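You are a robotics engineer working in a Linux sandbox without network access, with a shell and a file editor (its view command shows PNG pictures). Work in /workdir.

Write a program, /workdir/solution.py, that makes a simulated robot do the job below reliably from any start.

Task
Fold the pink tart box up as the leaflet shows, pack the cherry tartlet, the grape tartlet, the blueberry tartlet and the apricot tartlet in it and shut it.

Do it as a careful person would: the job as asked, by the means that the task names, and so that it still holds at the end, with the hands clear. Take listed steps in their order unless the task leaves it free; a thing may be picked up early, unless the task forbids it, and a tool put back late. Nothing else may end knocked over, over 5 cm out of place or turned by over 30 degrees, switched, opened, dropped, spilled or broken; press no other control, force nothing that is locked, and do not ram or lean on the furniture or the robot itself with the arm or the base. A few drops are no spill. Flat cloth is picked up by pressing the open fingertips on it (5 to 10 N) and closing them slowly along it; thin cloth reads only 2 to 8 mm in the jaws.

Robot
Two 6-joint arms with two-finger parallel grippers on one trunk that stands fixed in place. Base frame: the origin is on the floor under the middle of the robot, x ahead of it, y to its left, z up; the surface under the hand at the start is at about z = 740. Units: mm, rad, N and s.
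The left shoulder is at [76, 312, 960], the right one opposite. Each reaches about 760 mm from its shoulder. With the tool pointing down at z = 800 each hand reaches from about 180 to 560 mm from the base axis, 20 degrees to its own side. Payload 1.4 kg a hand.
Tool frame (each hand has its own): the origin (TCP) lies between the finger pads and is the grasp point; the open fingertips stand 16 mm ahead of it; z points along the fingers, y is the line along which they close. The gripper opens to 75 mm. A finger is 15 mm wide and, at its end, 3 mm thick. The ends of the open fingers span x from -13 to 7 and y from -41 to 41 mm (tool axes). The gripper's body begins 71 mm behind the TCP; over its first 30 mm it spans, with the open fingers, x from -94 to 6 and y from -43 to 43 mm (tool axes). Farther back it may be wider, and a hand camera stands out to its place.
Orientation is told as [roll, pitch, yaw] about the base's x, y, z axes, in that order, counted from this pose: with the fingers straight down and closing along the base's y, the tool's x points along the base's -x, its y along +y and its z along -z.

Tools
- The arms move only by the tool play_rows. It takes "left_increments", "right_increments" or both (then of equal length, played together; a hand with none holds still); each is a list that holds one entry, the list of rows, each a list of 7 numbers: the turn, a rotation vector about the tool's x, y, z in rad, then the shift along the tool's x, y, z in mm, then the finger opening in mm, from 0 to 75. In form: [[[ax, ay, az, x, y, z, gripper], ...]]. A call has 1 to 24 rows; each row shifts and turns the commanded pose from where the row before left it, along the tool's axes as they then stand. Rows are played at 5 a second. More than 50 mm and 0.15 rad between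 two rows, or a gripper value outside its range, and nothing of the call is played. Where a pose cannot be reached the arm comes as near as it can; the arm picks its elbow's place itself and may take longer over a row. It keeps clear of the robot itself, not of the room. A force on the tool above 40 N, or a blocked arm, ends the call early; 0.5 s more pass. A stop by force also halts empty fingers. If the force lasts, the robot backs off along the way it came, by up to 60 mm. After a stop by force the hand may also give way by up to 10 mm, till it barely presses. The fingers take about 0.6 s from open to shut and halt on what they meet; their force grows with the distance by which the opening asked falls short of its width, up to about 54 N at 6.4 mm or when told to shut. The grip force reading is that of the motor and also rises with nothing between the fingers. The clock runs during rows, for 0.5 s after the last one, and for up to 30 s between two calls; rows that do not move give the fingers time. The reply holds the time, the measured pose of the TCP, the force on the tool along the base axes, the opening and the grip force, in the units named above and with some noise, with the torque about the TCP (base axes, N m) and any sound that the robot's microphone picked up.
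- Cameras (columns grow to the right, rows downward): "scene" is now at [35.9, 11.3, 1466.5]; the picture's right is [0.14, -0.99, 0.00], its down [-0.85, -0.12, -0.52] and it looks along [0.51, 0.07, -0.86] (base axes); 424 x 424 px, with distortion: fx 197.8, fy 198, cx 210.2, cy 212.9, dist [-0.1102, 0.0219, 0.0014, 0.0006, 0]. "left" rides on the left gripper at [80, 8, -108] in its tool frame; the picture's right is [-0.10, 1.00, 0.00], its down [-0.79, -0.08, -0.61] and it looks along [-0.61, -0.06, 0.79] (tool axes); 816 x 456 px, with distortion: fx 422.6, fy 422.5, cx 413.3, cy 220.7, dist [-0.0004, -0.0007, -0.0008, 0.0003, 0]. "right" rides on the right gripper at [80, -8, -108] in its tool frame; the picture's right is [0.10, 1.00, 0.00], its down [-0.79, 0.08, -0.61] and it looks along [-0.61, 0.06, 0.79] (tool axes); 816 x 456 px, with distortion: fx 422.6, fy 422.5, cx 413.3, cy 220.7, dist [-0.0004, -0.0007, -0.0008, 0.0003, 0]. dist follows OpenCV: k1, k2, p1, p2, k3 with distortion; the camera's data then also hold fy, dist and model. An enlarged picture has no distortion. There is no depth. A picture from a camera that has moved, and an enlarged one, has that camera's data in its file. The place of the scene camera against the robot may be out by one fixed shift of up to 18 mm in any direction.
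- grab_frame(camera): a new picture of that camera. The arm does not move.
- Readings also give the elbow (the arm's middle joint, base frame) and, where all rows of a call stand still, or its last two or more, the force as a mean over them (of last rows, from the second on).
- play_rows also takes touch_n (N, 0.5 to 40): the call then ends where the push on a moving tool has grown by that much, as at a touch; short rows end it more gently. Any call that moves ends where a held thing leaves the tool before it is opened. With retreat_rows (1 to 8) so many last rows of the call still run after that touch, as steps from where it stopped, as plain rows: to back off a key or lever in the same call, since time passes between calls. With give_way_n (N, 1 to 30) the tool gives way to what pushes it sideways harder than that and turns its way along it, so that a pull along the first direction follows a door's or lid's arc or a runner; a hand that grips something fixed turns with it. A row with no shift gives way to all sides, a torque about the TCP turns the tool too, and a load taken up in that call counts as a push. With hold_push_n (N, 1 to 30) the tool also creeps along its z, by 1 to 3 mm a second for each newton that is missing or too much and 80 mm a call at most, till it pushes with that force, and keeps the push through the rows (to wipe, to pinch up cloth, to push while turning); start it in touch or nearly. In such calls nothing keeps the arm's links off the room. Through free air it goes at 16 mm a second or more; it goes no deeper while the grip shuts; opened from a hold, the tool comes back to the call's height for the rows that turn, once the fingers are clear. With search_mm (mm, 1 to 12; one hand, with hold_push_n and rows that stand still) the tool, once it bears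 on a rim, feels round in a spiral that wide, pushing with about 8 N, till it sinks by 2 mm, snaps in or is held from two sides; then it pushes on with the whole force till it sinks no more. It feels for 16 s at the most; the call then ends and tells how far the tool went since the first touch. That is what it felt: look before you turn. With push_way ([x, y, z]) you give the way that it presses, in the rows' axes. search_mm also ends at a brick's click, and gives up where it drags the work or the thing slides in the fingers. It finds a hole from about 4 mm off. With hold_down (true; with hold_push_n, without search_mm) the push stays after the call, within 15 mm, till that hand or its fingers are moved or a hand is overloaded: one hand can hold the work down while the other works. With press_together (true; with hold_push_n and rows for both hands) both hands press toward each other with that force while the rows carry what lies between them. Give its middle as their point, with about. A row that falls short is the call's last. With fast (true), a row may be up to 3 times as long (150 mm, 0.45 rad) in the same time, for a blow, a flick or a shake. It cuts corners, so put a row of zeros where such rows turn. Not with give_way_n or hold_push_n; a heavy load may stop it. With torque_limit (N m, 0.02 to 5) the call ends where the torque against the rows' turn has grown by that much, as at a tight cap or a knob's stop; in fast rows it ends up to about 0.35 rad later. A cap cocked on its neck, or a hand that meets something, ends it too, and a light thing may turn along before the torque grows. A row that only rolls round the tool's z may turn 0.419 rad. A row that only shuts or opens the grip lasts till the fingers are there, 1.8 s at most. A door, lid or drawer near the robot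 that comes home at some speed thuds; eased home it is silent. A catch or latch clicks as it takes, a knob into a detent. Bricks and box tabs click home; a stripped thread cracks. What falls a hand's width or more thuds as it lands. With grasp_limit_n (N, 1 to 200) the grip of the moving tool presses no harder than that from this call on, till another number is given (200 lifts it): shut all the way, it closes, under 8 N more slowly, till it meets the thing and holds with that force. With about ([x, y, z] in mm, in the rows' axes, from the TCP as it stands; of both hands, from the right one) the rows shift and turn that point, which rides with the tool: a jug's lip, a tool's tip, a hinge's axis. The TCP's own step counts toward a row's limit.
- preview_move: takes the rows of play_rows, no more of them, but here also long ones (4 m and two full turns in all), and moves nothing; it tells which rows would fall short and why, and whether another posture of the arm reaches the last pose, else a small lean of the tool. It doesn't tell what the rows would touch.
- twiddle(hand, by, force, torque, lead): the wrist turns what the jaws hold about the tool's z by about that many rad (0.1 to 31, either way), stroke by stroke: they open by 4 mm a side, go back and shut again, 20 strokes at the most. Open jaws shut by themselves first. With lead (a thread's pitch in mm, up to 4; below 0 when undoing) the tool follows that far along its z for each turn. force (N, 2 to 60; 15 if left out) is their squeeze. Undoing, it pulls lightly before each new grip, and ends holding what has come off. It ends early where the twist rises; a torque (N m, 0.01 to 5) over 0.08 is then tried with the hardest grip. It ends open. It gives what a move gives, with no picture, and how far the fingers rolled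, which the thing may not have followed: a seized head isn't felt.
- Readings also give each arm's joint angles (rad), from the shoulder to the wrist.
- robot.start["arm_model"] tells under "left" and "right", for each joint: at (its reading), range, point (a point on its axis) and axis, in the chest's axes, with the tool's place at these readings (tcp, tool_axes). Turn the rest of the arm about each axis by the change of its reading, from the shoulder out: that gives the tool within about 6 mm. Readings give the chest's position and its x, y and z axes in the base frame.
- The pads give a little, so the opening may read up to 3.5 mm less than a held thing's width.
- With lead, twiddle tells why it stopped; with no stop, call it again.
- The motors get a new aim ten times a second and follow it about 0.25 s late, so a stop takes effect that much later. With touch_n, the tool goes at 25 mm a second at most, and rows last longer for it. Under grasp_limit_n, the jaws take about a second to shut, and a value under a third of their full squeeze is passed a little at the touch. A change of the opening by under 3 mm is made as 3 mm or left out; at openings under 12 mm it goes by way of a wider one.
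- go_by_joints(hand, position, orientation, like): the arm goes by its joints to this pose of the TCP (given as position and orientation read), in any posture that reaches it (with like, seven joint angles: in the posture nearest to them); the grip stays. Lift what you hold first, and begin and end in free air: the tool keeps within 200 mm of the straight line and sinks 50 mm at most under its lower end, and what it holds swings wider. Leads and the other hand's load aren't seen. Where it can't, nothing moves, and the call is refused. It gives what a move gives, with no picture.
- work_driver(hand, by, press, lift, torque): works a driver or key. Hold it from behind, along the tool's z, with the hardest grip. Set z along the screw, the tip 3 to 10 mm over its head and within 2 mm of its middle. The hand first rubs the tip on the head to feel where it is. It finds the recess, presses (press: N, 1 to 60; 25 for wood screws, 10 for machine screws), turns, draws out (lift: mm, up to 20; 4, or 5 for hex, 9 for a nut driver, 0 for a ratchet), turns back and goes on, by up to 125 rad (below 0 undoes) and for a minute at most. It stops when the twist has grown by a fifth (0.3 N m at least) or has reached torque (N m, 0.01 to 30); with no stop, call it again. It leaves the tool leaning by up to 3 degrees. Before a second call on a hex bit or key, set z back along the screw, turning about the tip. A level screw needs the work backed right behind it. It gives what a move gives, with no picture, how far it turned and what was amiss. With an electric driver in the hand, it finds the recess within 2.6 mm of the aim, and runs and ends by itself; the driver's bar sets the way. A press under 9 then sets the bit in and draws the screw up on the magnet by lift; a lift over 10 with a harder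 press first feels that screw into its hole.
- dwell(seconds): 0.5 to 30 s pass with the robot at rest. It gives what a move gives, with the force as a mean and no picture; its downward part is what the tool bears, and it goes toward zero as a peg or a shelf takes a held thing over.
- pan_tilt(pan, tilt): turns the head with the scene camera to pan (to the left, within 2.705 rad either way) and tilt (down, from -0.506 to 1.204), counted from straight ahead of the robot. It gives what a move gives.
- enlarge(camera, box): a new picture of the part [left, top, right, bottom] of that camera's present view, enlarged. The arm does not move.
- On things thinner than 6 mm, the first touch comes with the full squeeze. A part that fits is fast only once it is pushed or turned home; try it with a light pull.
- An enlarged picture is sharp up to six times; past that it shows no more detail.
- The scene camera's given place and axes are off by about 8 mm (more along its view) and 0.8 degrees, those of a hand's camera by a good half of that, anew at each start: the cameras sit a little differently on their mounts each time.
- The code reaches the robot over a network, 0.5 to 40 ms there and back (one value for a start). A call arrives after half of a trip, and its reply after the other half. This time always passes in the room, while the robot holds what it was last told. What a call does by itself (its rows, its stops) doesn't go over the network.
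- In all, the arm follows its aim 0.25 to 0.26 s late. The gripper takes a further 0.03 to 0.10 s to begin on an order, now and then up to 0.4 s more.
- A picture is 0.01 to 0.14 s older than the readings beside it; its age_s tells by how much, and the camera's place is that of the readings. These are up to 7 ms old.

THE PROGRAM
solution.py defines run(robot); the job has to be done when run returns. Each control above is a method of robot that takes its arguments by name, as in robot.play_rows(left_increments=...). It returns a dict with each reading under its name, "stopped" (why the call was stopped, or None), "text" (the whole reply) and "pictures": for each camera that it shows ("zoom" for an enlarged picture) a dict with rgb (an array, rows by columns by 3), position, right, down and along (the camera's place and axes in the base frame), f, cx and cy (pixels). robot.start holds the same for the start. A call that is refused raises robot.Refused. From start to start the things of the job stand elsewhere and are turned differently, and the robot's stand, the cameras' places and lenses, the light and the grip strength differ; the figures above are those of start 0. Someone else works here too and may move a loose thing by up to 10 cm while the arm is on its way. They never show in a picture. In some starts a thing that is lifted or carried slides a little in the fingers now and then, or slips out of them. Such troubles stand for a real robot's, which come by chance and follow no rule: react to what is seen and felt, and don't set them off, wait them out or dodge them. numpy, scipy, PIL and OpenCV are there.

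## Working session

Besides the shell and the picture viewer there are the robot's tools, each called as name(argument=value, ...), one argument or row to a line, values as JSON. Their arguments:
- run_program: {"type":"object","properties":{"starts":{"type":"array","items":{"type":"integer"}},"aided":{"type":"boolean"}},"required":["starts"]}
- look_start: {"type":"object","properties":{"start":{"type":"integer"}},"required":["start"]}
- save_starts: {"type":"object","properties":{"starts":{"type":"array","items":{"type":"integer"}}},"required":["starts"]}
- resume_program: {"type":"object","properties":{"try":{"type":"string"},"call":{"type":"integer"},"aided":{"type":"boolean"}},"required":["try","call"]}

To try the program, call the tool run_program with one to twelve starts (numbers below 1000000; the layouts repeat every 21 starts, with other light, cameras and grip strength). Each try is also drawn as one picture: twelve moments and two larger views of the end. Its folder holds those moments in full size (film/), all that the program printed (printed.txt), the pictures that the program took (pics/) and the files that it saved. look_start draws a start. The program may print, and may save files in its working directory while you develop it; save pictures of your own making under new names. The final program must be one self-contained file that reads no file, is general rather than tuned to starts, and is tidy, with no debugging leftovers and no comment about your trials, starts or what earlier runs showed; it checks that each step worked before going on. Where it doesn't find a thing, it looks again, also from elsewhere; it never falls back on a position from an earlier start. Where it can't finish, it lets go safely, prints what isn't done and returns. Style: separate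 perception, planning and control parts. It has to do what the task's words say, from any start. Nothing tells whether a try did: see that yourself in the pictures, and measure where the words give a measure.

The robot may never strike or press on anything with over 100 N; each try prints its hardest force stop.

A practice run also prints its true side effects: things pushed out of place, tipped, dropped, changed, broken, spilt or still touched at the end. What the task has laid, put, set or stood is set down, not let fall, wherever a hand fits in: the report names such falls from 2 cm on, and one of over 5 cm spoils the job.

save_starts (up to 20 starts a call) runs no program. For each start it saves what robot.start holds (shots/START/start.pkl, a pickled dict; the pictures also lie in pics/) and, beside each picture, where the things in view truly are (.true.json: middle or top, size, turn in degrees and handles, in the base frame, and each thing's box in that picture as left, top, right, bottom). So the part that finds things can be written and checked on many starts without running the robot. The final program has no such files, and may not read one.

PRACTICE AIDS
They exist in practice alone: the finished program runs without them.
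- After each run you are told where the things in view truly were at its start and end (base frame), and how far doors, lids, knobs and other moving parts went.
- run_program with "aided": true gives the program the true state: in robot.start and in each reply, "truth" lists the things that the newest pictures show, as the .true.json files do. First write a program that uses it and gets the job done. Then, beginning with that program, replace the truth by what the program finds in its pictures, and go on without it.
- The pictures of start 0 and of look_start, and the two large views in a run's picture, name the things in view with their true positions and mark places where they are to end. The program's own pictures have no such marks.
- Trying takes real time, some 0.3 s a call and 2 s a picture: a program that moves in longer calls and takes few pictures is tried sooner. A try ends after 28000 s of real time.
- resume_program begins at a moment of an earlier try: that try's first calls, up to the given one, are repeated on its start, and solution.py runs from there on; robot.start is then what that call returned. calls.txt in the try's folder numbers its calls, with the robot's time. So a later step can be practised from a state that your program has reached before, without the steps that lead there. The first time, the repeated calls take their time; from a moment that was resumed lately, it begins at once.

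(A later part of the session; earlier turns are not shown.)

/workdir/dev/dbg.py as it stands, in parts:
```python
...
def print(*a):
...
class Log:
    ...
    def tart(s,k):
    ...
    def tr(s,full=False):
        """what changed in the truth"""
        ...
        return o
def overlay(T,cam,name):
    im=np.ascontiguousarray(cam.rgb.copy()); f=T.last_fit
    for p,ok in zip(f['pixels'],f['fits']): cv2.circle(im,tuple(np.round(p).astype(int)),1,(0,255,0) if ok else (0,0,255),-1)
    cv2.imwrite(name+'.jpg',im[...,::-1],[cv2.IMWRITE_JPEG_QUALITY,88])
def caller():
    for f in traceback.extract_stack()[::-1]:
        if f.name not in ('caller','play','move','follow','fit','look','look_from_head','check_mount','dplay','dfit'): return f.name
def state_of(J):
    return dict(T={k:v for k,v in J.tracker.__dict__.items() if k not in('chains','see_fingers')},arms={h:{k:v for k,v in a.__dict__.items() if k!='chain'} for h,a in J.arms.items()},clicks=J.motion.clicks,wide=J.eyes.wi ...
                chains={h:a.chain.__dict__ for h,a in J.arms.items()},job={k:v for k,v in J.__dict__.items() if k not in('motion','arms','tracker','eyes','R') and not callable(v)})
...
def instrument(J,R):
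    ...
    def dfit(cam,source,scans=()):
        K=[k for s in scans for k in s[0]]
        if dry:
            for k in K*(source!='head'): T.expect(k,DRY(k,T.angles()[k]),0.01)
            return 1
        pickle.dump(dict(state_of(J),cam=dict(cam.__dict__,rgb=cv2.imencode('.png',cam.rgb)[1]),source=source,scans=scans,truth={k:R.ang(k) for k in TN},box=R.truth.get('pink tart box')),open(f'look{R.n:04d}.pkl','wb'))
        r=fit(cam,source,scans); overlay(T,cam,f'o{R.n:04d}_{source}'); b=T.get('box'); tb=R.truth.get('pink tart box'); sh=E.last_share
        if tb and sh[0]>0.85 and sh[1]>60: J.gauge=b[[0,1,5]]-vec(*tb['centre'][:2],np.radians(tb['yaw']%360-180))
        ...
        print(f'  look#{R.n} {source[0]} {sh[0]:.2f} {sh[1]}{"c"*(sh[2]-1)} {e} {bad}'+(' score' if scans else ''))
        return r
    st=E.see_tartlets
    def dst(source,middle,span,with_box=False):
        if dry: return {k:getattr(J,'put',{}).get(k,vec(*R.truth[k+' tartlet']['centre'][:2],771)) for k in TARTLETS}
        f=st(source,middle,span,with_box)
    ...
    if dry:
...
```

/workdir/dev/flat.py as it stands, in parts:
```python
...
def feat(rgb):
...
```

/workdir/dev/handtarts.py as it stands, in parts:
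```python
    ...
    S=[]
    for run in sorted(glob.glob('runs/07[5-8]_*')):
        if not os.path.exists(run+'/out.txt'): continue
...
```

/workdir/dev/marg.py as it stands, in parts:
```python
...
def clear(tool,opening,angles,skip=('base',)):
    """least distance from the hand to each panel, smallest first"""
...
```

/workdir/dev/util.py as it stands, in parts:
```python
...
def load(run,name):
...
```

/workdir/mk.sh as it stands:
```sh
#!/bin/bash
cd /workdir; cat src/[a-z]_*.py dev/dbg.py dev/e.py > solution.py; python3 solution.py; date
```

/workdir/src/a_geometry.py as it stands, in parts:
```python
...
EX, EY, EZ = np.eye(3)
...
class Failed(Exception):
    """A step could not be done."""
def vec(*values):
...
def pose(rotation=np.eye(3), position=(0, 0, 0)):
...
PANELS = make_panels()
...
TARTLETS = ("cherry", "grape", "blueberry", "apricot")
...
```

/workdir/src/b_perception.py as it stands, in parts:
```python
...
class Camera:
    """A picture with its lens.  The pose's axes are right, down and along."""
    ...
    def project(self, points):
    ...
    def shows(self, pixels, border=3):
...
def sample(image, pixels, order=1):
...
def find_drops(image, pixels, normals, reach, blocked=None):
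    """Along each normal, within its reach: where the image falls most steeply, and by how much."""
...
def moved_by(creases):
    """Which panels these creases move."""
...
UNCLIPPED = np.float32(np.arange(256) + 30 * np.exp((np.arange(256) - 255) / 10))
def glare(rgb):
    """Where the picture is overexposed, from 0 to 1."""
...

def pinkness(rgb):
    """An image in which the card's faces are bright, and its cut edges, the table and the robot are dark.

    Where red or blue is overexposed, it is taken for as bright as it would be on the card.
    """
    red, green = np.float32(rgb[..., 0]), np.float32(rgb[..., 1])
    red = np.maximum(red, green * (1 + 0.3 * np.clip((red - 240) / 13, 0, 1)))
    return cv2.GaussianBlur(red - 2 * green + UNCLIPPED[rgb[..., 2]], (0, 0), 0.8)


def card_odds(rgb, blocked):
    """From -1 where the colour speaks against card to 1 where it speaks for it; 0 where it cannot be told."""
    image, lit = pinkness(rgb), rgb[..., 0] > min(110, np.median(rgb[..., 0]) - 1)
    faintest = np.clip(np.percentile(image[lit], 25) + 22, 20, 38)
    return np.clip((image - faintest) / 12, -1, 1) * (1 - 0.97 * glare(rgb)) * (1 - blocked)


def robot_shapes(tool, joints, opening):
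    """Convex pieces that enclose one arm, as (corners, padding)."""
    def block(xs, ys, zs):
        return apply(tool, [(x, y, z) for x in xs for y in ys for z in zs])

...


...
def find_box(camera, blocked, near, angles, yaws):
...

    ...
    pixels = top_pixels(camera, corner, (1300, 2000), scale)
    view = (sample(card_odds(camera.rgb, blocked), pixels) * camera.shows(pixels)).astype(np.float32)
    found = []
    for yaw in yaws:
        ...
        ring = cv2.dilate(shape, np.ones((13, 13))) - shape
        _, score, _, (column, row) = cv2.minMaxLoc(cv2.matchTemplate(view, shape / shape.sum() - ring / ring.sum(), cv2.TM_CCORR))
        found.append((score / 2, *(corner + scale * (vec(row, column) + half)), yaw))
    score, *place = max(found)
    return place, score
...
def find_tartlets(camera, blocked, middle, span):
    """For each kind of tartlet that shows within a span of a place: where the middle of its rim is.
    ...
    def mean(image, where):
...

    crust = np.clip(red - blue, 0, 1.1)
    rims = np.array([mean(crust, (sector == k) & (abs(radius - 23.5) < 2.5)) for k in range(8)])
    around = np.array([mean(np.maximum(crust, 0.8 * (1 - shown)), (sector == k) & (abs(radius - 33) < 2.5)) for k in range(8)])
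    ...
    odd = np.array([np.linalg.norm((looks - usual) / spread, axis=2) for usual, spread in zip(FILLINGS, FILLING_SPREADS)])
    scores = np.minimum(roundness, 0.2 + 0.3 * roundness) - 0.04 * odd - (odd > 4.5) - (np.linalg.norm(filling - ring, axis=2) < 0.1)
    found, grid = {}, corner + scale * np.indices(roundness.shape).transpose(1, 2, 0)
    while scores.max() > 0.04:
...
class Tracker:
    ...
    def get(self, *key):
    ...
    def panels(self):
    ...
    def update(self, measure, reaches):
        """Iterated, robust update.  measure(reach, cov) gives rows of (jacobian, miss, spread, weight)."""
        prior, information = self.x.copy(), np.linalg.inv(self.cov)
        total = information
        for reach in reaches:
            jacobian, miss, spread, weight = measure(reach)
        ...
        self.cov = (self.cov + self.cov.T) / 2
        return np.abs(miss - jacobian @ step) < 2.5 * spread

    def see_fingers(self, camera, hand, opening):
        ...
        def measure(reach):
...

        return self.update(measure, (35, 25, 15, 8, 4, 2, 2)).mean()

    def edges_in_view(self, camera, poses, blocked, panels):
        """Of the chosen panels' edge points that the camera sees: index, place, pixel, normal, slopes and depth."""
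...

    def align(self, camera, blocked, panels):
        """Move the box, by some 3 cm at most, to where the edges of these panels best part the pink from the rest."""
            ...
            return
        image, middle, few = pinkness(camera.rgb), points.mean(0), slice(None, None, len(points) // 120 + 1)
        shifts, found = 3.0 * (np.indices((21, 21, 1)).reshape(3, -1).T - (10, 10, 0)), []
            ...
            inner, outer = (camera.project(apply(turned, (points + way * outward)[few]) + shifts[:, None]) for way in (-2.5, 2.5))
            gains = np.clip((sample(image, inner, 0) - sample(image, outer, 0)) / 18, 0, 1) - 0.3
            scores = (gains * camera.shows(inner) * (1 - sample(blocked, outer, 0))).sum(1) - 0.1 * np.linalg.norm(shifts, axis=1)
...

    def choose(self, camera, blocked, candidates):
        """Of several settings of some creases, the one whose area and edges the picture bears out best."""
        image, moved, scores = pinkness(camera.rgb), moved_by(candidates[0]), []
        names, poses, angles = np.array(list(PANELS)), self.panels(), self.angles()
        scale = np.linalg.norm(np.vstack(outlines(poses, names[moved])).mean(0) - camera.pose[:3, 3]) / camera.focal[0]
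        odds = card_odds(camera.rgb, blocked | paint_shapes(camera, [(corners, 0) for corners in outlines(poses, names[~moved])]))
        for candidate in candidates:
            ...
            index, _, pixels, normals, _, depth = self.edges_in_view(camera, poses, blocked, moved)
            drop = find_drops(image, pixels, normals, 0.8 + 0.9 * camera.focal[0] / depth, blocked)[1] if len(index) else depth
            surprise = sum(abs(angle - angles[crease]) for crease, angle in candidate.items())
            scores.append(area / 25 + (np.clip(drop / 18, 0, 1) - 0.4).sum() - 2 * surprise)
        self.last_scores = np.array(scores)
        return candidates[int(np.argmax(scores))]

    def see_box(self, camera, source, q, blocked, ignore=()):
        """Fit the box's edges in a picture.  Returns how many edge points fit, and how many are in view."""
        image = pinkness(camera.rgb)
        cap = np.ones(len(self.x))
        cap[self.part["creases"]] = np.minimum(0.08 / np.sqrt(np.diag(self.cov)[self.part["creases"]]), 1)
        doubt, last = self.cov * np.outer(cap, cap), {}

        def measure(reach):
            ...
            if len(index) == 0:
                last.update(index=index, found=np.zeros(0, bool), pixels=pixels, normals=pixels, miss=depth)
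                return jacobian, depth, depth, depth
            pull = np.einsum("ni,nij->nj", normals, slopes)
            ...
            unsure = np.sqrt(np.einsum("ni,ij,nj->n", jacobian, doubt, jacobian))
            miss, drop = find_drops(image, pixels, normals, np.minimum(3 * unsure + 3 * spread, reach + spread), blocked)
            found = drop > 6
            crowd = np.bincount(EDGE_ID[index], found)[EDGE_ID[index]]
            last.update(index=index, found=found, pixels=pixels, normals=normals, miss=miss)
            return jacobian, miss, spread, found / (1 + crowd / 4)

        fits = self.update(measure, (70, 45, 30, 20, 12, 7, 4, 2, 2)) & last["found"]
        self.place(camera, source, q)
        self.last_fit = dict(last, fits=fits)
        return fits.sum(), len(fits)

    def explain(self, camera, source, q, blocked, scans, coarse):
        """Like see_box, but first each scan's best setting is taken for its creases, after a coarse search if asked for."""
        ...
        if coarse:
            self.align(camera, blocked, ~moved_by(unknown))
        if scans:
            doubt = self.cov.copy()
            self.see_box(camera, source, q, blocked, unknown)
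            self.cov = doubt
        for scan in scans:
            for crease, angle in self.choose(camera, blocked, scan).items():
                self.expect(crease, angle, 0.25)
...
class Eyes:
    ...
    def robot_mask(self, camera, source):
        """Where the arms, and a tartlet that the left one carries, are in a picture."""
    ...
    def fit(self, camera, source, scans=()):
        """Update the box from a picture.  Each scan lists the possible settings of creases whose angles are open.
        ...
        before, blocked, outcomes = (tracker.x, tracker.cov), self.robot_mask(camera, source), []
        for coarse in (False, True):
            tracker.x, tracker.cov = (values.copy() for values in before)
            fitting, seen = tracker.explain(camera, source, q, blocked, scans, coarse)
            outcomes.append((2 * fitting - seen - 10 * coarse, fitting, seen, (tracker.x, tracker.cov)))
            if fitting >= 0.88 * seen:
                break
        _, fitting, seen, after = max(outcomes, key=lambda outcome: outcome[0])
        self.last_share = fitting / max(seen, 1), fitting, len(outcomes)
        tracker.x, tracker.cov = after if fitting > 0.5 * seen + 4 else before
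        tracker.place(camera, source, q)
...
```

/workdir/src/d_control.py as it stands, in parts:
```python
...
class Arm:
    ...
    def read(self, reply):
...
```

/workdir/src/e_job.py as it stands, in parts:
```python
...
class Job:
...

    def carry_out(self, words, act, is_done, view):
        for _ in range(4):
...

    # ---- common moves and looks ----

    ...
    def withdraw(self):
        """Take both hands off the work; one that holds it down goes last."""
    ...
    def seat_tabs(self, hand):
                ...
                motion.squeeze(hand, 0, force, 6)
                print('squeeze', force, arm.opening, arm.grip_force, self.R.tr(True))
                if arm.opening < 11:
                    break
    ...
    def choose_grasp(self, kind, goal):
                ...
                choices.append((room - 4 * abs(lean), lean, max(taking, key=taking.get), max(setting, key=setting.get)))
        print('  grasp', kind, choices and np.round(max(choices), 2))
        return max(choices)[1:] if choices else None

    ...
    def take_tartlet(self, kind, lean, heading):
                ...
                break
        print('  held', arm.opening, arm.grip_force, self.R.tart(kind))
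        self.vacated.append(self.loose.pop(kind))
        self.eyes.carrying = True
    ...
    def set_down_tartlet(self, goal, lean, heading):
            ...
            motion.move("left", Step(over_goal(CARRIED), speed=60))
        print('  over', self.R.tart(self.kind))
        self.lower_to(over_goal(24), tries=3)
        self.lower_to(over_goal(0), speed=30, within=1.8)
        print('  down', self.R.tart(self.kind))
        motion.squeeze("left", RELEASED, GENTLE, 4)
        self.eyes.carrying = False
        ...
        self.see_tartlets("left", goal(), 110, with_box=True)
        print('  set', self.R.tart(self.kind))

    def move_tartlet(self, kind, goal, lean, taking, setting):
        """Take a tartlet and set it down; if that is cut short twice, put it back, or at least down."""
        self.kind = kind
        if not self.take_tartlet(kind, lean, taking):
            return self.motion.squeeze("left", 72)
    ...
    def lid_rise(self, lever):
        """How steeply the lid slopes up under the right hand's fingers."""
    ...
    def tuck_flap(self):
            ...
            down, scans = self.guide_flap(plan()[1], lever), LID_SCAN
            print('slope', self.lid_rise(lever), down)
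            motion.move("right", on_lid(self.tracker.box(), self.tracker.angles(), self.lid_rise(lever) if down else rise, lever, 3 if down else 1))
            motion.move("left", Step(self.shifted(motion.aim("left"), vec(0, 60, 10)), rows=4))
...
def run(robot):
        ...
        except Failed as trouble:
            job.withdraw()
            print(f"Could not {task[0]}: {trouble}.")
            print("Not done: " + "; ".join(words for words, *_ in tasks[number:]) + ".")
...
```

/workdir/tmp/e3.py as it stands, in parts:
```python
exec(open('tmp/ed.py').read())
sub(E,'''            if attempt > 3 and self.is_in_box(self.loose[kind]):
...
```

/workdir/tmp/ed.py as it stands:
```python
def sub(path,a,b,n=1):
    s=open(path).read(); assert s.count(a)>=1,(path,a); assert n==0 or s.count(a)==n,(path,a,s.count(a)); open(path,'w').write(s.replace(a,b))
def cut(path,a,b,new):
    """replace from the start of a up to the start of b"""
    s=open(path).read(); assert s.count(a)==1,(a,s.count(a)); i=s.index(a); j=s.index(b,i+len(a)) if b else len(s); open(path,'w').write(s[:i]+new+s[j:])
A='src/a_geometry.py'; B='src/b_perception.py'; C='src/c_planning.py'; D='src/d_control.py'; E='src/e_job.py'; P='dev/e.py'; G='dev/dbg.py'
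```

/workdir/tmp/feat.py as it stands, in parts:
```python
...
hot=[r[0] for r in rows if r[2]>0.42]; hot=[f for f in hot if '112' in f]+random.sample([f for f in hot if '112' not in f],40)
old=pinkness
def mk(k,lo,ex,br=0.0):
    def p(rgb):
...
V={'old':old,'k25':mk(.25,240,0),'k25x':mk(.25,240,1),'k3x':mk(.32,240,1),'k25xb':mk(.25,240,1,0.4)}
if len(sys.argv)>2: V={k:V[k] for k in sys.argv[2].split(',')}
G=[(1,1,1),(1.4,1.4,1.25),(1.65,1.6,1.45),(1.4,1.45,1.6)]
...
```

View /workdir/tmp/a.png

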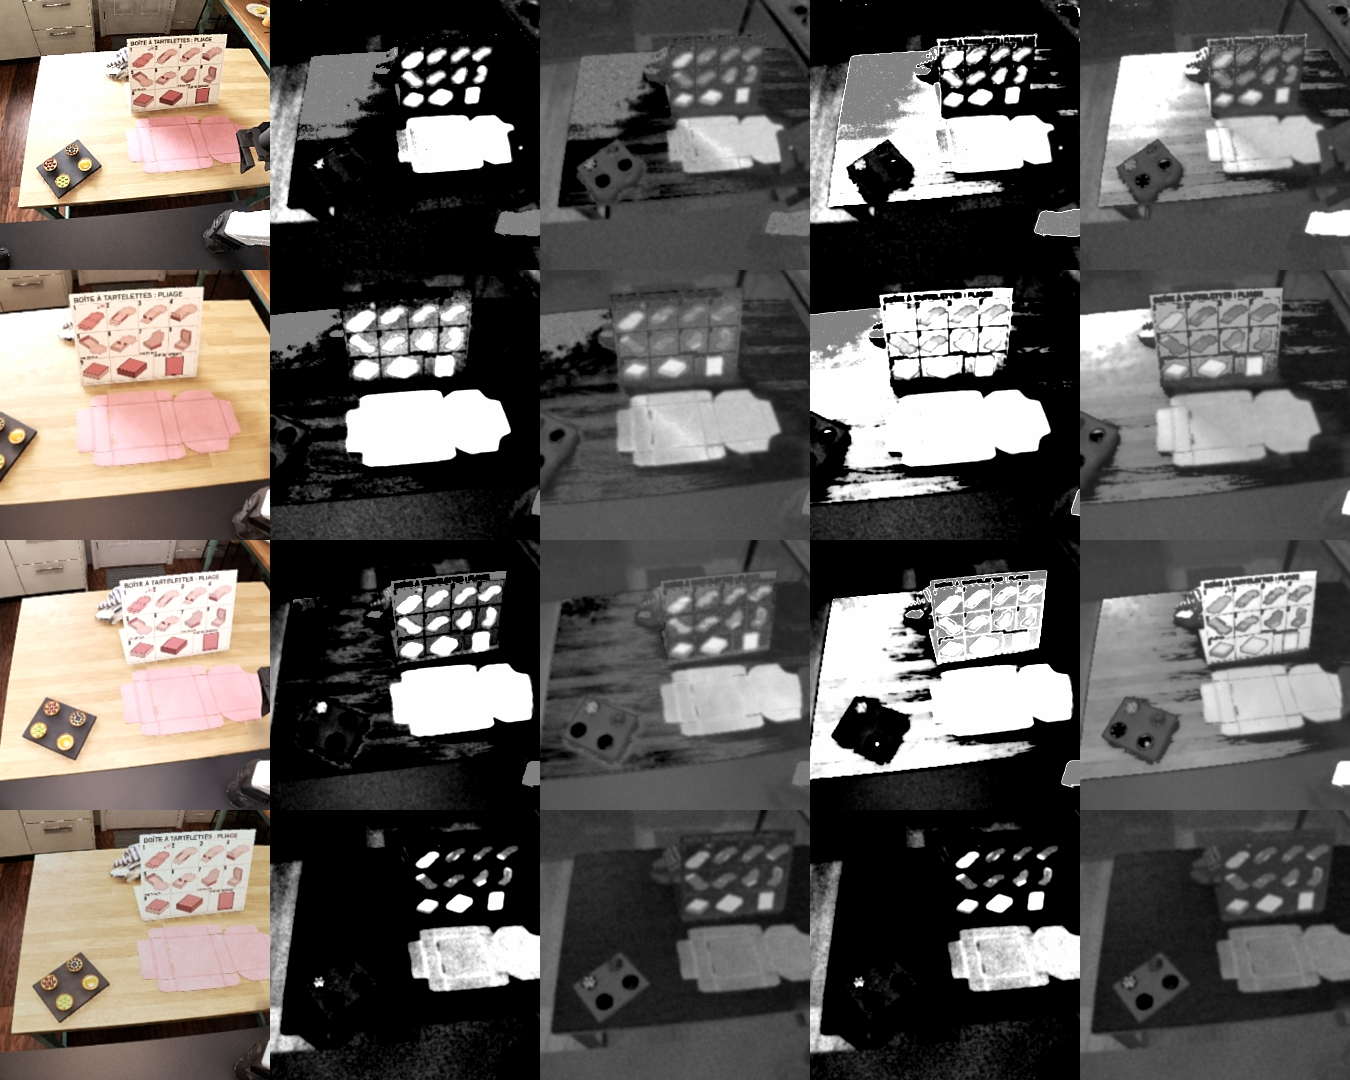

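```bash
cd /workdir && python3 - <<'EOF'
exec(open('tmp/ed.py').read())
cut(B,'def pinkness(rgb):','def robot_shapes','''def pinkness(rgb):
    """Images in which the card's faces are bright, and its cut edges, the table and the robot are dark.

    An overexposed picture gets a second one, in which a clipped red is taken for as bright as it would be on the card.
    """
    images = [UNCLIPPED[rgb] @ np.float32([1, -2, 1]) + 30 * glare(rgb)]
    red, green = np.float32(rgb[..., 0]), np.float32(rgb[..., 1])
    if (green > 235).mean() > 0.05:
        images.append(np.maximum(red, green * (1 + 0.3 * np.clip((red - 240) / 13, 0, 1))) - 2 * green + UNCLIPPED[rgb[..., 2]])
    return [cv2.GaussianBlur(image, (0, 0), 0.8) for image in images]


def card_odds(rgb, pink, blocked):
    """From -1 where the colour speaks against card to 1 where it speaks for it; 0 where it cannot be told."""
    lit = rgb[..., 0] > min(110, np.median(rgb[..., 0]) - 1)
    faintest = np.clip(np.percentile(pink[lit], 25) + 22, 20, 38)
    return np.clip((pink - faintest) / 12, -1, 1) * (1 - 0.97 * glare(rgb)) * (1 - blocked)


''')
cut(B,'    view = (sample(card_odds','    found = []','''    views = [np.float32(sample(card_odds(camera.rgb, pink, blocked), pixels) * camera.shows(pixels)) for pink in pinkness(camera.rgb)]
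''')
sub(B,'''        _, score, _, (column, row) = cv2.minMaxLoc(cv2.matchTemplate(view, shape / shape.sum() - ring / ring.sum(), cv2.TM_CCORR))
        found.append((score / 2, *(corner + scale * (vec(row, column) + half)), yaw))
''','''        for view in views:
            _, score, _, (column, row) = cv2.minMaxLoc(cv2.matchTemplate(view, shape / shape.sum() - ring / ring.sum(), cv2.TM_CCORR))
            found.append((score / 2, *(corner + scale * (vec(row, column) + half)), yaw))
''')
sub(B,'def align(self, camera, blocked, panels):','def align(self, camera, pink, blocked, panels):')
sub(B,'image, middle, few = pinkness(camera.rgb), points.mean(0),','middle, few = points.mean(0),')
sub(B,'(sample(image, inner, 0) - sample(image, outer, 0))','(sample(pink, inner, 0) - sample(pink, outer, 0))')
sub(B,'def choose(self, camera, blocked, candidates):','def choose(self, camera, pink, blocked, candidates):')
sub(B,'image, moved, scores = pinkness(camera.rgb), moved_by(candidates[0]), []','moved, scores = moved_by(candidates[0]), []')
sub(B,'odds = card_odds(camera.rgb, blocked |','odds = card_odds(camera.rgb, pink, blocked |')
sub(B,'drop = find_drops(image, pixels, normals, 0.8 +','drop = find_drops(pink, pixels, normals, 0.8 +')
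sub(B,'        self.last_scores = np.array(scores)\n','')
sub(B,'def see_box(self, camera, source, q, blocked, ignore=()):','def see_box(self, camera, source, q, pink, blocked, ignore=()):')
sub(B,'        image = pinkness(camera.rgb)\n','')
sub(B,'find_drops(image, pixels, normals, np.minimum(3 * unsure','find_drops(pink, pixels, normals, np.minimum(3 * unsure')
sub(B,'def explain(self, camera, source, q, blocked, scans, coarse):','def explain(self, camera, source, q, pink, blocked, scans, coarse):')
sub(B,'self.align(camera, blocked,','self.align(camera, pink, blocked,')
sub(B,'self.see_box(camera, source, q, blocked','self.see_box(camera, source, q, pink, blocked',2)
sub(B,'self.choose(camera, blocked, scan)','self.choose(camera, pink, blocked, scan)')
cut(B,'        for coarse in (False, True):','        self.last_share','''        for coarse in (False, True):
            for pink in pinkness(camera.rgb):
                tracker.x, tracker.cov = (values.copy() for values in before)
                fitting, seen = tracker.explain(camera, source, q, pink, blocked, scans, coarse)
                outcomes.append((2 * fitting - seen - 10 * coarse, fitting, seen, (tracker.x, tracker.cov)))
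            _, fitting, seen, after = max(outcomes, key=lambda outcome: outcome[0])
            if fitting >= 0.88 * seen:
                break
''')
s=open('tmp/feat.py').read()
i=s.index('old=pinkness'); j=s.index('if len(sys.argv)>2')
s=s[:i]+'''old=lambda rgb,p=pinkness:p(rgb)[:1]
V={'old':old,'new':lambda rgb,p=pinkness:p(rgb)[-1:],'both':pinkness}
'''+s[j:]
open('tmp/feat.py','w').write(s)
EOF
time python3 tmp/feat.py 70
```

```text
sim (1, 1, 1) old    share 0.960  <.7: 2 <.55: 1  moved>4: 0 med 0.0  scanbad 0
sim (1, 1, 1) new    share 0.960  <.7: 2 <.55: 1  moved>4: 0 med 0.0  scanbad 0
sim (1, 1, 1) both   share 0.960  <.7: 2 <.55: 1  moved>4: 0 med 0.0  scanbad 0
sim (1.4, 1.4, 1.25) old    share 0.858  <.7: 11 <.55: 3  moved>4: 2 med 0.6  scanbad 4
sim (1.4, 1.4, 1.25) new    share 0.889  <.7: 2 <.55: 0  moved>4: 0 med 0.5  scanbad 1
sim (1.4, 1.4, 1.25) both   share 0.919  <.7: 2 <.55: 0  moved>4: 0 med 0.5  scanbad 1
sim (1.65, 1.6, 1.45) old    share 0.812  <.7: 11 <.55: 3  moved>4: 3 med 0.7  scanbad 8
sim (1.65, 1.6, 1.45) new    share 0.868  <.7: 1 <.55: 0  moved>4: 0 med 0.8  scanbad 2
sim (1.65, 1.6, 1.45) both   share 0.894  <.7: 0 <.55: 0  moved>4: 0 med 0.6  scanbad 3
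sim (1.4, 1.45, 1.6) old    share 0.889  <.7: 6 <.55: 1  moved>4: 1 med 0.6  scanbad 1
sim (1.4, 1.45, 1.6) new    share 0.901  <.7: 1 <.55: 0  moved>4: 0 med 0.5  scanbad 1
sim (1.4, 1.45, 1.6) both   share 0.941  <.7: 1 <.55: 0  moved>4: 0 med 0.5  scanbad 1
hot (1, 1, 1) old    share 0.889  <.7: 7 <.55: 4  moved>4: 0 med 0.0  scanbad 0
hot (1, 1, 1) new    share 0.950  <.7: 1 <.55: 0  moved>4: 6 med 0.8  scanbad 0
hot (1, 1, 1) both   share 0.973  <.7: 0 <.55: 0  moved>4: 6 med 0.0  scanbad 0
112
old [0.68 0.73 0.73 0.67 0.96 0.99 0.59 0.55 0.51 0.51 0.49]
new [1.   1.   0.96 0.94 1.   1.   0.99 1.   0.99 0.92 0.99]
both [1.   1.   0.96 0.94 1.   1.   0.99 1.   0.99 0.92 0.99]
real	4m31.149s
user	8m36.708s
sys	0m11.898s
```

```bash
cd /workdir && cat > tmp/hot4.py <<'EOF'
import pickle,glob,numpy as np,sys,multiprocessing as mp,random
src=''.join(open(f).read() for f in sorted(glob.glob('/workdir/src/[a-z]_*.py'))); exec(src); cv2.setNumThreads(1)
S=pickle.load(open('tmp/handtarts.pkl','rb')); random.seed(0); print(len(S)); S=random.sample(S,min(len(S),90))
G=[(1,1,1),(.65,.65,.65),(1.3,1.3,1.17),(1.6,1.55,1.4),(1.3,1.35,1.5)]
def job(i):
    f,d,mask,truth=S[i]; o=[]
    for g in G:
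        cam=Camera.__new__(Camera); cam.__dict__.update(d); cam.rgb=np.clip(cam.rgb*np.float32(g),0,255).astype(np.uint8)
        F=find_tartlets(cam,mask,vec(420,100),400); r=[]
        for k,p in truth.items():
            px=cam.project(p+26*np.array([[1,0,0],[-1,0,0],[0,1,0],[0,-1,0]])); vis=(cam.shows(px)&(sample(mask,px,0)==0)).all()
            if k in F: r.append((k,'ok' if np.abs(F[k]-p).max()<20 else 'wrong',p[2]<768))
            elif vis and p[1]>-200: r.append((k,'missed',p[2]<768))
        o.append(r)
    return o
with mp.Pool(2) as P: R=P.map(job,range(len(S)))
import collections
for j,g in enumerate(G):
    C=collections.Counter(x for o in R for x in o[j])
    for box in (False,True):
        print(g,'box' if box else 'out',*(f"{k[0]}:{C[k,'ok',box]}/{C[k,'missed',box]}m/{C[k,'wrong',box]}w" for k in TARTLETS))
print('mean levels',sorted({(f.split('/')[1].split('start')[1]):int(np.percentile(d['rgb'][...,1],75)) for f,d,_,_ in S}.items(),key=lambda t:t[1]))
EOF
time python3 tmp/hot4.py; grep -h "look#" runs/08[56]_*/out.txt | awk '$3<0.7' | wc -l;  grep "look#" runs/08[56]_*/out.txt | awk '$4<0.72' | grep -v start112
```

```text
24
runs/085_start102/out.txt:  look#650 l 0.53 39c err(2,9,-1) 
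runs/085_start105/out.txt:  look#682 l 0.67 58c err(1,-5,-0) 
runs/085_start105/out.txt:  look#685 l 0.69 75c err(-2,-4,-0) 
runs/085_start105/out.txt:  look#692 l 0.49 53c err(-1,-3,-0) 
runs/085_start105/out.txt:  look#702 l 0.44 69c err(-2,-3,1) lid=65/87! flap=23/91! score
runs/085_start105/out.txt:  look#722 l 0.52 51c err(-2,9,-0) lid=65/87! flap=103/91!
runs/085_start105/out.txt:  look#726 l 0.65 53c err(-2,-4,-0) lid=66/87! flap=104/91! score
runs/085_start105/out.txt:  look#746 l 0.51 52c err(-4,6,-0) lid=66/87! flap=103/91!
runs/085_start107/out.txt:  look#607 l 0.71 60c err(9,2,-0) 
runs/085_start107/out.txt:  look#625 l 0.52 45c err(5,6,1) lid=66/70
runs/085_start108/out.txt:  look#618 l 0.69 54c err(-7,-1,0) flap=103/109!
runs/085_start74/out.txt:  look#641 l 0.71 17c err(-5,-3,0) 
runs/085_start90/out.txt:  look#638 l 0.35 38c err(4,2,-0) back=90/86 lid=66/81! flap=8/91! score
runs/085_start90/out.txt:  look#655 l 0.62 65c err(2,0,-2) back=91/86 lid=67/75! flap=103/90!
runs/085_start96/out.txt:  look#673 l 0.68 71c err(-2,2,0) 
runs/085_start96/out.txt:  look#704 l 0.71 70c err(-1,5,1) lid=65/72!
runs/086_start109/out.txt:  look#651 l 0.69 79c err(7,-2,0) 
runs/086_start110/out.txt:  look#45 r 0.71 109c err(4,-8,-0) 
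runs/086_start110/out.txt:  look#738 l 0.60 64c err(3,-7,-0) 
runs/086_start116/out.txt:  look#742 l 0.70 78c err(-2,-3,0) 
runs/086_start116/out.txt:  look#748 l 0.49 49c err(-1,-3,0) lid=81/84 flap=103/91! score
runs/086_start117/out.txt:  look#632 l 0.64 45c err(-1,7,1) 
runs/086_start123/out.txt:  look#517 l 0.70 125c err(-5,18,-1) Traceback (most recent call last):
  File "/workdir/tmp/hot4.py", line 3, in <module>
    S=pickle.load(open('tmp/handtarts.pkl','rb')); random.seed(0); print(len(S)); S=random.sample(S,min(len(S),90))
                  ~~~~^^^^^^^^^^^^^^^^^^^^^^^^^^
FileNotFoundError: [Errno 2] No such file or directory: 'tmp/handtarts.pkl'

real	0m0.432s
user	0m0.536s
sys	0m0.070s
```

```bash
cd /workdir && df -h . | tail -1; ls runs | tail -30 | tr '\n' ' '; sed -i "s#runs/07\[5-8\]_\*#runs/08[056]_*#" dev/handtarts.py && time python3 dev/handtarts.py | tail -40 && time python3 tmp/hot4.py
```

```text
/dev/vda        252G  9.8G   72G  12% /
082_start68 082_start69 082_start75 082_start78 082_start81 083_start32 083_start51 083_start68 083_start75 084_start25 084_start28 084_start32 084_start33 084_start75 085_start102 085_start105 085_start107 085_start108 085_start74 085_start90 085_start96 085_start99 086_start109 086_start110 086_start111 086_start112 086_start114 086_start116 086_start117 086_start123 skip runs/080_start25 0 27
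skip runs/080_start28 0 27
skip runs/080_start30 0 32
skip runs/080_start32 0 31
skip runs/080_start33 0 31
runs/085_start107/pics/538_left.png apricot [251. 224.   2.] [323. 204. 771.]
runs/085_start74/pics/585_left.png apricot [254. 221.   1.] [225. 206. 771.]
runs/085_start99/pics/554_left.png apricot [274. 216.   2.] [367. 192. 771.]
runs/086_start116/pics/598_left.png apricot [251. 220.   2.] [225. 206. 771.]
cherry near 30 z mean 1.7 sd 1.4 min 0 max 6 xy rms 7.4
187
(1, 1, 1) out c:17/0m/0w g:24/0m/0w b:26/0m/0w a:37/0m/3w
(1, 1, 1) box c:18/4m/0w g:7/3m/0w b:9/3m/0w a:4/0m/0w
(0.65, 0.65, 0.65) out c:17/0m/0w g:24/0m/0w b:25/1m/0w a:36/0m/3w
(0.65, 0.65, 0.65) box c:18/4m/0w g:7/3m/0w b:9/3m/0w a:4/0m/0w
(1.3, 1.3, 1.17) out c:17/0m/0w g:23/0m/1w b:25/1m/0w a:34/0m/4w
(1.3, 1.3, 1.17) box c:19/4m/1w g:6/3m/1w b:9/3m/0w a:4/0m/0w
(1.6, 1.55, 1.4) out c:17/0m/0w g:23/0m/0w b:25/1m/0w a:35/0m/4w
(1.6, 1.55, 1.4) box c:18/4m/2w g:6/3m/0w b:9/3m/0w a:4/0m/0w
(1.3, 1.35, 1.5) out c:17/0m/0w g:24/0m/0w b:25/1m/0w a:34/0m/3w
(1.3, 1.35, 1.5) box c:19/4m/0w g:6/3m/1w b:10/3m/0w a:4/0m/0w
mean levels [('114', 146), ('109', 147), ('111', 150), ('99', 158), ('108', 163), ('105', 168), ('107', 171), ('96', 172), ('116', 182), ('74', 187), ('90', 193), ('117', 196), ('123', 209), ('102', 211), ('110', 254)]/workdir/dev/handtarts.py:44: RuntimeWarning: Mean of empty slice.
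  for nm,m in (('near',(e[:,3]<215)&(e[:,4]>768)),('far',(e[:,3]>=215)&(e[:,4]>768)),('box',e[:,4]<768)): print(k,nm,m.sum(),'z mean %.1f sd %.1f min %.0f max %.0f'%(e[m,2].mean(),e[m,2].std(),e[m,2].min(),e[m,2].max()),'xy rms %.1f'%np.sqrt((e[m,:2]**2).sum(1).mean()))
numpy/_core/_methods.py:144: RuntimeWarning: invalid value encountered in scalar divide
  ret = ret.dtype.type(ret / rcount)
numpy/_core/_methods.py:222: RuntimeWarning: Degrees of freedom <= 0 for slice
  ret = _var(a, axis=axis, dtype=dtype, out=out, ddof=ddof,
numpy/_core/_methods.py:180: RuntimeWarning: invalid value encountered in divide
  arrmean = um.true_divide(arrmean, div, out=arrmean,
numpy/_core/_methods.py:214: RuntimeWarning: invalid value encountered in scalar divide
  ret = ret.dtype.type(ret / rcount)
Traceback (most recent call last):
  File "/workdir/dev/handtarts.py", line 44, in <module>
    for nm,m in (('near',(e[:,3]<215)&(e[:,4]>768)),('far',(e[:,3]>=215)&(e[:,4]>768)),('box',e[:,4]<768)): print(k,nm,m.sum(),'z mean %.1f sd %.1f min %.0f max %.0f'%(e[m,2].mean(),e[m,2].std(),e[m,2].min(),e[m,2].max()),'xy rms %.1f'%np.sqrt((e[m,:2]**2).sum(1).mean()))
                                                                                                                                                                                                   ~~~~~~~~~~^^
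ValueError: zero-size array to reduction operation minimum which has no identity

real	0m38.418s
user	0m37.709s
sys	0m0.798s

real	0m45.598s
user	1m20.478s
sys	0m4.154s
```

```bash
cd /workdir && cat > tmp/w.py <<'EOF'
import pickle,glob,numpy as np,sys
src=''.join(open(f).read() for f in sorted(glob.glob('/workdir/src/[a-z]_*.py'))); exec(src)
S=pickle.load(open('tmp/handtarts.pkl','rb')); ims=[]
for f,d,mask,truth in S:
    if not any(k in f for k in ('107/pics/538','74/pics/585','99/pics/554','116/pics/598')): continue
    cam=Camera.__new__(Camera); cam.__dict__.update(d)
    F=find_tartlets(cam,mask,vec(420,100),400); im=cam.rgb.copy(); print(f,F,cam.pose[:3,3])
    for k,p in F.items(): cv2.circle(im,tuple(cam.project(p).astype(int)),12,(0,0,255),2)
    ims.append(cv2.resize(im,None,fx=.7,fy=.7))
cv2.imwrite('tmp/a.png',np.vstack([np.hstack(ims[:2]),np.hstack(ims[2:])])[...,::-1])
EOF
python3 tmp/w.py
```

```text
runs/085_start107/pics/538_left.png {'cherry': array([448.86818529, 255.68798904, 773.65257716]), 'blueberry': array([402.11281558, 169.58879938, 773.4273726 ]), 'apricot': array([573.89296131, 427.69774009, 772.70698095])} [314.19488364 274.63894181 916.91955431]
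runs/085_start74/pics/585_left.png {'cherry': array([337.46825395, 253.7422127 , 772.2271406 ]), 'blueberry': array([294.30195205, 162.73737876, 768.9331684 ]), 'apricot': array([479.26403808, 426.74554706, 772.24123056])} [218.77279418 276.89972189 916.61941733]
runs/085_start99/pics/554_left.png {'cherry': array([497.39538037, 230.81785718, 772.39665792]), 'blueberry': array([446.25527   , 144.80135974, 768.51786787]), 'apricot': array([640.89571373, 407.97335754, 772.55166546])} [382.47334515 253.16683658 917.0932635 ]
runs/086_start116/pics/598_left.png {'cherry': array([342.85333266, 256.19539288, 772.18880458]), 'blueberry': array([299.4940833 , 165.23106979, 769.11134537]), 'apricot': array([476.38695623, 426.4747918 , 773.42666731])} [217.98811065 276.41386014 919.280845  ]
```

View /workdir/tmp/a.png

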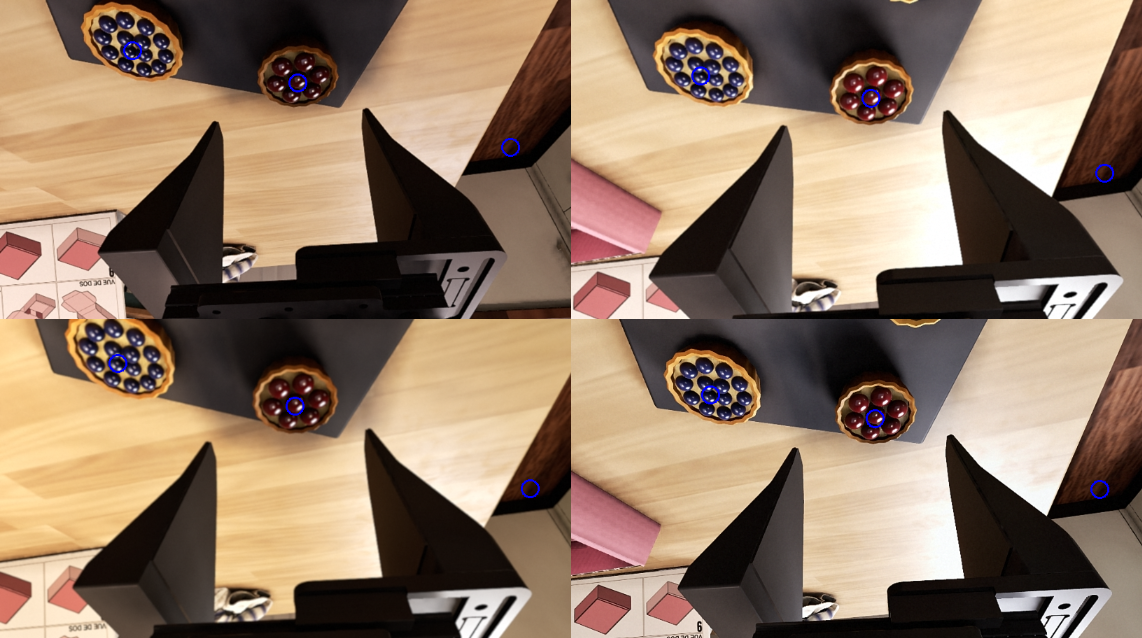

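```bash
cd /workdir && cat > tmp/w.py <<'EOF'
import pickle,glob,numpy as np,sys,multiprocessing as mp
src=''.join(open(f).read() for f in sorted(glob.glob('/workdir/src/[a-z]_*.py'))); exec(src); cv2.setNumThreads(1)
S=pickle.load(open('tmp/handtarts.pkl','rb'))
def job(i):
    f,d,mask,truth=S[i]; o=[]
    cam=Camera.__new__(Camera); cam.__dict__.update(d)
    F=find_tartlets(cam,mask,vec(420,100),400)
    a=np.linspace(0,6.28,60); ring=np.c_[np.cos(a),np.sin(a),0*a]*23.5
    for k,p in F.items():
        px=cam.project(p+ring-2*EZ); px=px[cam.shows(px)]
        o.append((np.abs(p-truth[k]).max()<25,truth[k][2]<768,sample(cam.rgb[...,0].astype(float),px).mean(),np.percentile(cam.rgb[...,0],90)))
    for k,p in truth.items():
        px=cam.project(p+26*np.array([[1,0,0],[-1,0,0],[0,1,0],[0,-1,0]])); vis=(cam.shows(px)&(sample(mask,px,0)==0)).all()
        if vis and k not in F: print('missed',f,k,p.round(),cam.pose[:3,3].round())
    return o
with mp.Pool(2) as P: R=np.array([x for o in P.map(job,range(len(S))) for x in o],float)
for nm,m in (('out',(R[:,0]>0)&(R[:,1]==0)),('box',(R[:,0]>0)&(R[:,1]>0)),('false',R[:,0]==0)):
    print(nm,m.sum(),np.sort(R[m,2])[:8].round(),np.sort(R[m,2]/R[m,3])[:8].round(2))
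EOF
python3 tmp/w.py
```

```text
missed runs/086_start110/pics/685_left.png blueberry [ 351. -155.  762.] [270. 153. 869.]
missed runs/086_start110/pics/689_left.png grape [353. -94. 762.] [287. 142. 854.]
missed runs/086_start110/pics/689_left.png blueberry [ 351. -155.  762.] [287. 142. 854.]
missed runs/086_start114/pics/625_left.png cherry [ 418. -102.  762.] [208. 276. 915.]
missed runs/086_start117/pics/632_left.png blueberry [ 352. -173.  762.] [314. -61. 880.]
missed runs/085_start107/pics/584_left.png cherry [ 405. -103.  762.] [263. 233. 906.]
missed runs/085_start107/pics/609_left.png grape [ 341. -101.  762.] [200. 312. 897.]
missed runs/085_start107/pics/609_left.png blueberry [ 342. -170.  762.] [200. 312. 897.]
missed runs/085_start107/pics/612_left.png blueberry [ 342. -170.  762.] [225. 291. 860.]
missed runs/085_start74/pics/610_left.png cherry [414. -94. 762.] [189. 324. 939.]
missed runs/085_start74/pics/653_left.png cherry [414. -94. 762.] [207. 266. 904.]
missed runs/085_start74/pics/699_left.png grape [342. -89. 762.] [204. 327. 888.]
missed runs/085_start74/pics/699_left.png blueberry [ 350. -152.  762.] [204. 327. 888.]
missed runs/085_start74/pics/702_left.png cherry [414. -94. 762.] [234. 311. 852.]
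missed runs/085_start99/pics/619_left.png cherry [406. -98. 762.] [231. 248. 895.]
missed runs/086_start109/pics/613_left.png grape [342. -96. 762.] [244. 189. 893.]
missed runs/086_start109/pics/617_left.png grape [342. -96. 762.] [265. 176. 863.]
missed runs/086_start109/pics/638_left.png cherry [ 399. -103.  762.] [213. 286. 884.]
missed runs/086_start109/pics/638_left.png grape [342. -96. 762.] [213. 286. 884.]
missed runs/086_start109/pics/642_left.png cherry [ 399. -103.  762.] [230. 256. 854.]
missed runs/086_start110/pics/662_left.png cherry [414. -94. 762.] [322. 179. 902.]
missed runs/086_start114/pics/673_left.png blueberry [ 359. -162.  762.] [315. -55. 879.]
out 206 [76. 77. 80. 83. 87. 91. 92. 93.] [0.3  0.34 0.35 0.35 0.35 0.38 0.39 0.4 ]
box 91 [67. 69. 73. 76. 76. 77. 78. 78.] [0.31 0.32 0.33 0.33 0.33 0.33 0.34 0.34]
false 5 [ 30.  34.  35.  72. 248.] [0.13 0.14 0.15 0.29 0.97]
```

```bash
cd /workdir && python3 - <<'EOF'
exec(open('tmp/ed.py').read())
sub(B,'''    crust = np.clip(red - blue, 0, 1.1)
''','''    crust = np.clip(red - blue, 0, 1.1) * (cv2.blur(red, (9, 9)) > np.log(0.17 * np.percentile(camera.rgb[..., 0], 90) + 12))
''') if 0 else None
sub(B,'''    scores = np.minimum(roundness, 0.2 + 0.3 * roundness) - 0.04 * odd - (odd > 4.5) - (np.linalg.norm(filling - ring, axis=2) < 0.1)
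''','''    plain = np.linalg.norm(filling - ring, axis=2) < 0.1
    dark = mean(red, abs(radius - 23.5) < 2.5) < np.log(0.18 * np.percentile(camera.rgb[..., 0], 90) + 12)
    scores = np.minimum(roundness, 0.2 + 0.3 * roundness) - 0.04 * odd - (odd > 4.5) - (plain | dark)
''')
s=open('tmp/w.py').read().replace("print('missed',f,k,p.round(),cam.pose[:3,3].round())","pass").replace("        o.append((np.abs","        if np.abs(p-truth[k]).max()>=25: print(f,k,p.round(),truth[k])\n        o.append((np.abs")
open('tmp/w.py','w').write(s)
EOF
python3 tmp/w.py
```

```text
runs/085_start96/pics/637_left.png apricot [534. 261. 771.] [519. 236. 771.]
runs/085_start99/pics/554_left.png apricot [642. 408. 772.] [367. 192. 771.]
out 206 [76. 77. 80. 83. 87. 91. 92. 93.] [0.3  0.34 0.35 0.35 0.35 0.38 0.39 0.4 ]
box 91 [67. 69. 73. 76. 76. 77. 78. 78.] [0.31 0.32 0.33 0.33 0.33 0.33 0.34 0.34]
false 3 [ 34.  71. 248.] [0.15 0.28 0.97]
```

```bash
cd /workdir && python3 - <<'EOF'
exec(open('tmp/ed.py').read())
sub(B,'''    plain = np.linalg.norm(filling - ring, axis=2) < 0.1
    dark = mean(red, abs(radius - 23.5) < 2.5) < np.log(0.18 * np.percentile(camera.rgb[..., 0], 90) + 12)
''','''    plain = np.linalg.norm(filling - ring, axis=2) < 0.1
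''')
sub(B,'- (plain | dark)','- plain')
# tracker
sub(B,'''        """Iterated, robust update.  measure(reach, cov) gives rows of (jacobian, miss, spread, weight)."""
        prior, information = self.x.copy(), np.linalg.inv(self.cov)
        total = information
''','''        """Iterated, robust update.  measure(reach) gives rows of (jacobian, miss, spread, weight).  Returns which rows fit."""
        prior, information = self.x.copy(), np.linalg.inv(self.cov)
''')
sub(B,'        return np.abs(miss - jacobian @ step) < 2.5 * spread\n','        return (np.abs(miss - jacobian @ step) < 2.5 * spread) & (weight > 0)\n')
sub(B,'        return self.update(measure, (35, 25, 15, 8, 4, 2, 2)).mean()','        self.update(measure, (35, 25, 15, 8, 4, 2, 2))')
sub(B,'doubt, last = self.cov * np.outer(cap, cap), {}','doubt = self.cov * np.outer(cap, cap)')
sub(B,'                last.update(index=index, found=np.zeros(0, bool), pixels=pixels, normals=pixels, miss=depth)\n','')
sub(B,'            last.update(index=index, found=found, pixels=pixels, normals=normals, miss=miss)\n','')
sub(B,' & last["found"]','')
sub(B,'        self.last_fit = dict(last, fits=fits)\n','')
sub(B,'        self.last_share = fitting / max(seen, 1), fitting, len(outcomes)\n','')
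# job
sub(E,"                print('squeeze', force, arm.opening, arm.grip_force, self.R.tr(True))\n",'')
sub(E,"        print('  grasp', kind, choices and np.round(max(choices), 2))\n",'')
sub(E,"        print('  held', arm.opening, arm.grip_force, self.R.tart(kind))\n",'')
sub(E,"        print('  over', self.R.tart(self.kind))\n",'')
sub(E,"        print('  down', self.R.tart(self.kind))\n",'')
sub(E,"        print('  set', self.R.tart(self.kind))\n",'')
sub(E,"        self.kind = kind\n",'')
sub(E,"            print('slope', self.lid_rise(lever), down)\n",'')
cut(E,'    def carry_out(self','    # ---- common moves','''    def attempt(self, words, act, *arguments):
        """Returns whether an action ran to its end; if not, the hands are taken off the work."""
        try:
            act(*arguments)
        except (Failed, ValueError) as trouble:
            print(f"Trying to {words}: {trouble}.")
            self.withdraw()
            return False
        return True

    def carry_out(self, words, act, is_done, view):
        for _ in range(4):
            if is_done():
                return
            self.attempt(words, act)
            if not any(self.attempt("check the box", self.survey, view) for _ in range(3)):
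                raise Failed("the box could not be checked")
        if not is_done():
            raise Failed("it did not work in four tries")

''')
sub(E,'''            job.withdraw()
            print(f"Could not''','''            print(f"Could not''')
# dev
cut(G,'def overlay(','def caller','''def overlay(T,E,cam,source,name):
    im=np.ascontiguousarray(cam.rgb.copy())
    for p in T.edges_in_view(cam,T.panels(),E.robot_mask(cam,source),np.ones(len(PANELS),bool))[2]: cv2.circle(im,tuple(np.round(p).astype(int)),1,(0,0,255),-1)
    cv2.imwrite(name+'.jpg',im[...,::-1],[cv2.IMWRITE_JPEG_QUALITY,88])
''')
sub(G,"if k not in('chains','see_fingers')}","if k not in('chains','see_fingers','explain')}")
sub(G,"r=fit(cam,source,scans); overlay(T,cam,f'o{R.n:04d}_{source}'); b=T.get('box'); tb=R.truth.get('pink tart box'); sh=E.last_share",
 "OUT.clear(); r=fit(cam,source,scans); overlay(T,E,cam,source,f'o{R.n:04d}_{source}'); b=T.get('box'); tb=R.truth.get('pink tart box'); o=max(OUT); sh=o[1]/max(o[2],1),o[1],1+any(x[3] for x in OUT)")
sub(G,"    st=E.see_tartlets\n",'''    OUT=[]; ex=T.explain
    def dex(*a):
        f,s=ex(*a); OUT.append((2*f-s-10*a[-1],f,s,a[-1])); return f,s
    T.explain=dex
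    def after(obj,name,say):
        f=getattr(obj,name)
        def g(*a,**k):
            r=f(*a,**k); t=say(r,*a)
            if t: print(t)
            return r
        setattr(obj,name,g)
    mv=J.move_tartlet
    def dmv(kind,*a): J.kind=kind; return mv(kind,*a)
    J.move_tartlet=dmv
    after(M,'squeeze',lambda r,h,o,f=0,*a:caller2()=='seat_tabs' and f"squeeze {f} {M.arms[h].opening} {M.arms[h].grip_force} {R.tr()}")
    after(J,'choose_grasp',lambda r,k,g:f"  grasp {k} {r and np.round(r,2)}")
    after(J,'take_tartlet',lambda r,k,*a:r and f"  held {M.arms['left'].opening} {M.arms['left'].grip_force} {R.tart(k)}")
    after(J,'lower_to',lambda r,*a:E.carrying and '  down '+R.tart(J.kind))
    after(J,'set_down_tartlet',lambda r,*a:'  set '+R.tart(J.kind))
    after(J,'guide_flap',lambda r,l,lever:f"slope {J.lid_rise(lever):.3f} {r}")
    st=E.see_tartlets
''')
sub(G,"def state_of(J):","def caller2(): return traceback.extract_stack()[-4].name\ndef state_of(J):")
EOF
./mk.sh && python3 dev/dry.py 5 | tail -5; cat dev/lk.sh; cat dev/brief.py; python3 -m pyflakes --version 2>&1 | head -1
```

```text
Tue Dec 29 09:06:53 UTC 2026
  grasp blueberry [ 0.4  -0.44 -1.76]
  grasp apricot [ 0.48 -0.63 -0.77]
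5 ok 676 s; lowest over y>0/35: carry_out/attempt/raise_sides/hold/travel 32/54 carry_out/attempt/raise_sides/hold 26/58 carry_out/attempt/raise_sides/let_go -57/-36 carry_out/attempt/raise_front 19/38 carry_out/attempt/lock_front/roll_front 38/43 carry_out/attempt/pack_all/pack/dmv/move_tartlet/g/take_tartlet/g/lower_to 16/16 carry_out/attempt/pack_all/pack/dmv/move_tartlet/dsd/g/set_down_tartlet/carry_tartlet 24/24 carry_out/attempt/shut/lower_lid/clamp_box 25/25 carry_out/attempt/shut/lower_lid/unclamp_box 13/13 
 margins carry_out/attempt/pack_all/move_box 0.13 carry_out/attempt/pack_all/move_box/leave_side 0.13 
 trunk carry_out/attempt/pack_all/move_box/grip_side/travel 122 carry_out/attempt/pack_all/move_box/travel 162 carry_out/attempt/pack_all/park/travel 114 carry_out/attempt/pack_all/pack/dmv/move_tartlet/g/take_tartlet/travel 138
#!/bin/bash
# doubtful looks, troubles and checkpoints
for d in "$@"; do echo "### $d"; awk '/^== CP/{sub(/ \|.*/,""); printf "\n%s:",$0; next} /^  look/{ if ($0~/!/ || $3<0.8) {sub(/^  look/,""); sub(/ score/,""); printf " [%s]",$0}; next} /^#|^squeeze|^  (held|over|down|set|grasp|tarts)|SOUND|^slope/{next} {printf "\n   %s",$0}' $d/out.txt | cut -c1-${W:-700}; echo; done
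"""one line per stroke: python3 dev/brief.py RUN"""
import sys,re,glob
for d in sorted(glob.glob(f'/workdir/runs/{sys.argv[1]}*')):
    print('#####',d.split('/')[-1]); line=''
    for l in open(d+'/out.txt'):
        l=l.rstrip()
        if l.startswith('#'):
            w=l.split(); g=re.findall(r' g(\d+/\d+)',l); line+=f" {w[1]}[{g[-1] if g else ''}]"+l.split('|')[1].rstrip()
        elif l.startswith('  look'):
            w=l.split(); sus=float(w[2])<0.6
            if 'score' in l or sus or '=' in l: line+=f" -> {w[0][4:]} "+' '.join(w[5:] if not sus else w[2:]).replace('score','s'); print(line); line=''
        else:
            if line: print(line); line=''
            print(l[:170])
python3.13: No module named pyflakes
```

```bash
cd /workdir && cp -r src bak/src_087 && rm -f out.txt cp*.pkl log.pkl
```

```text
(no output)
```

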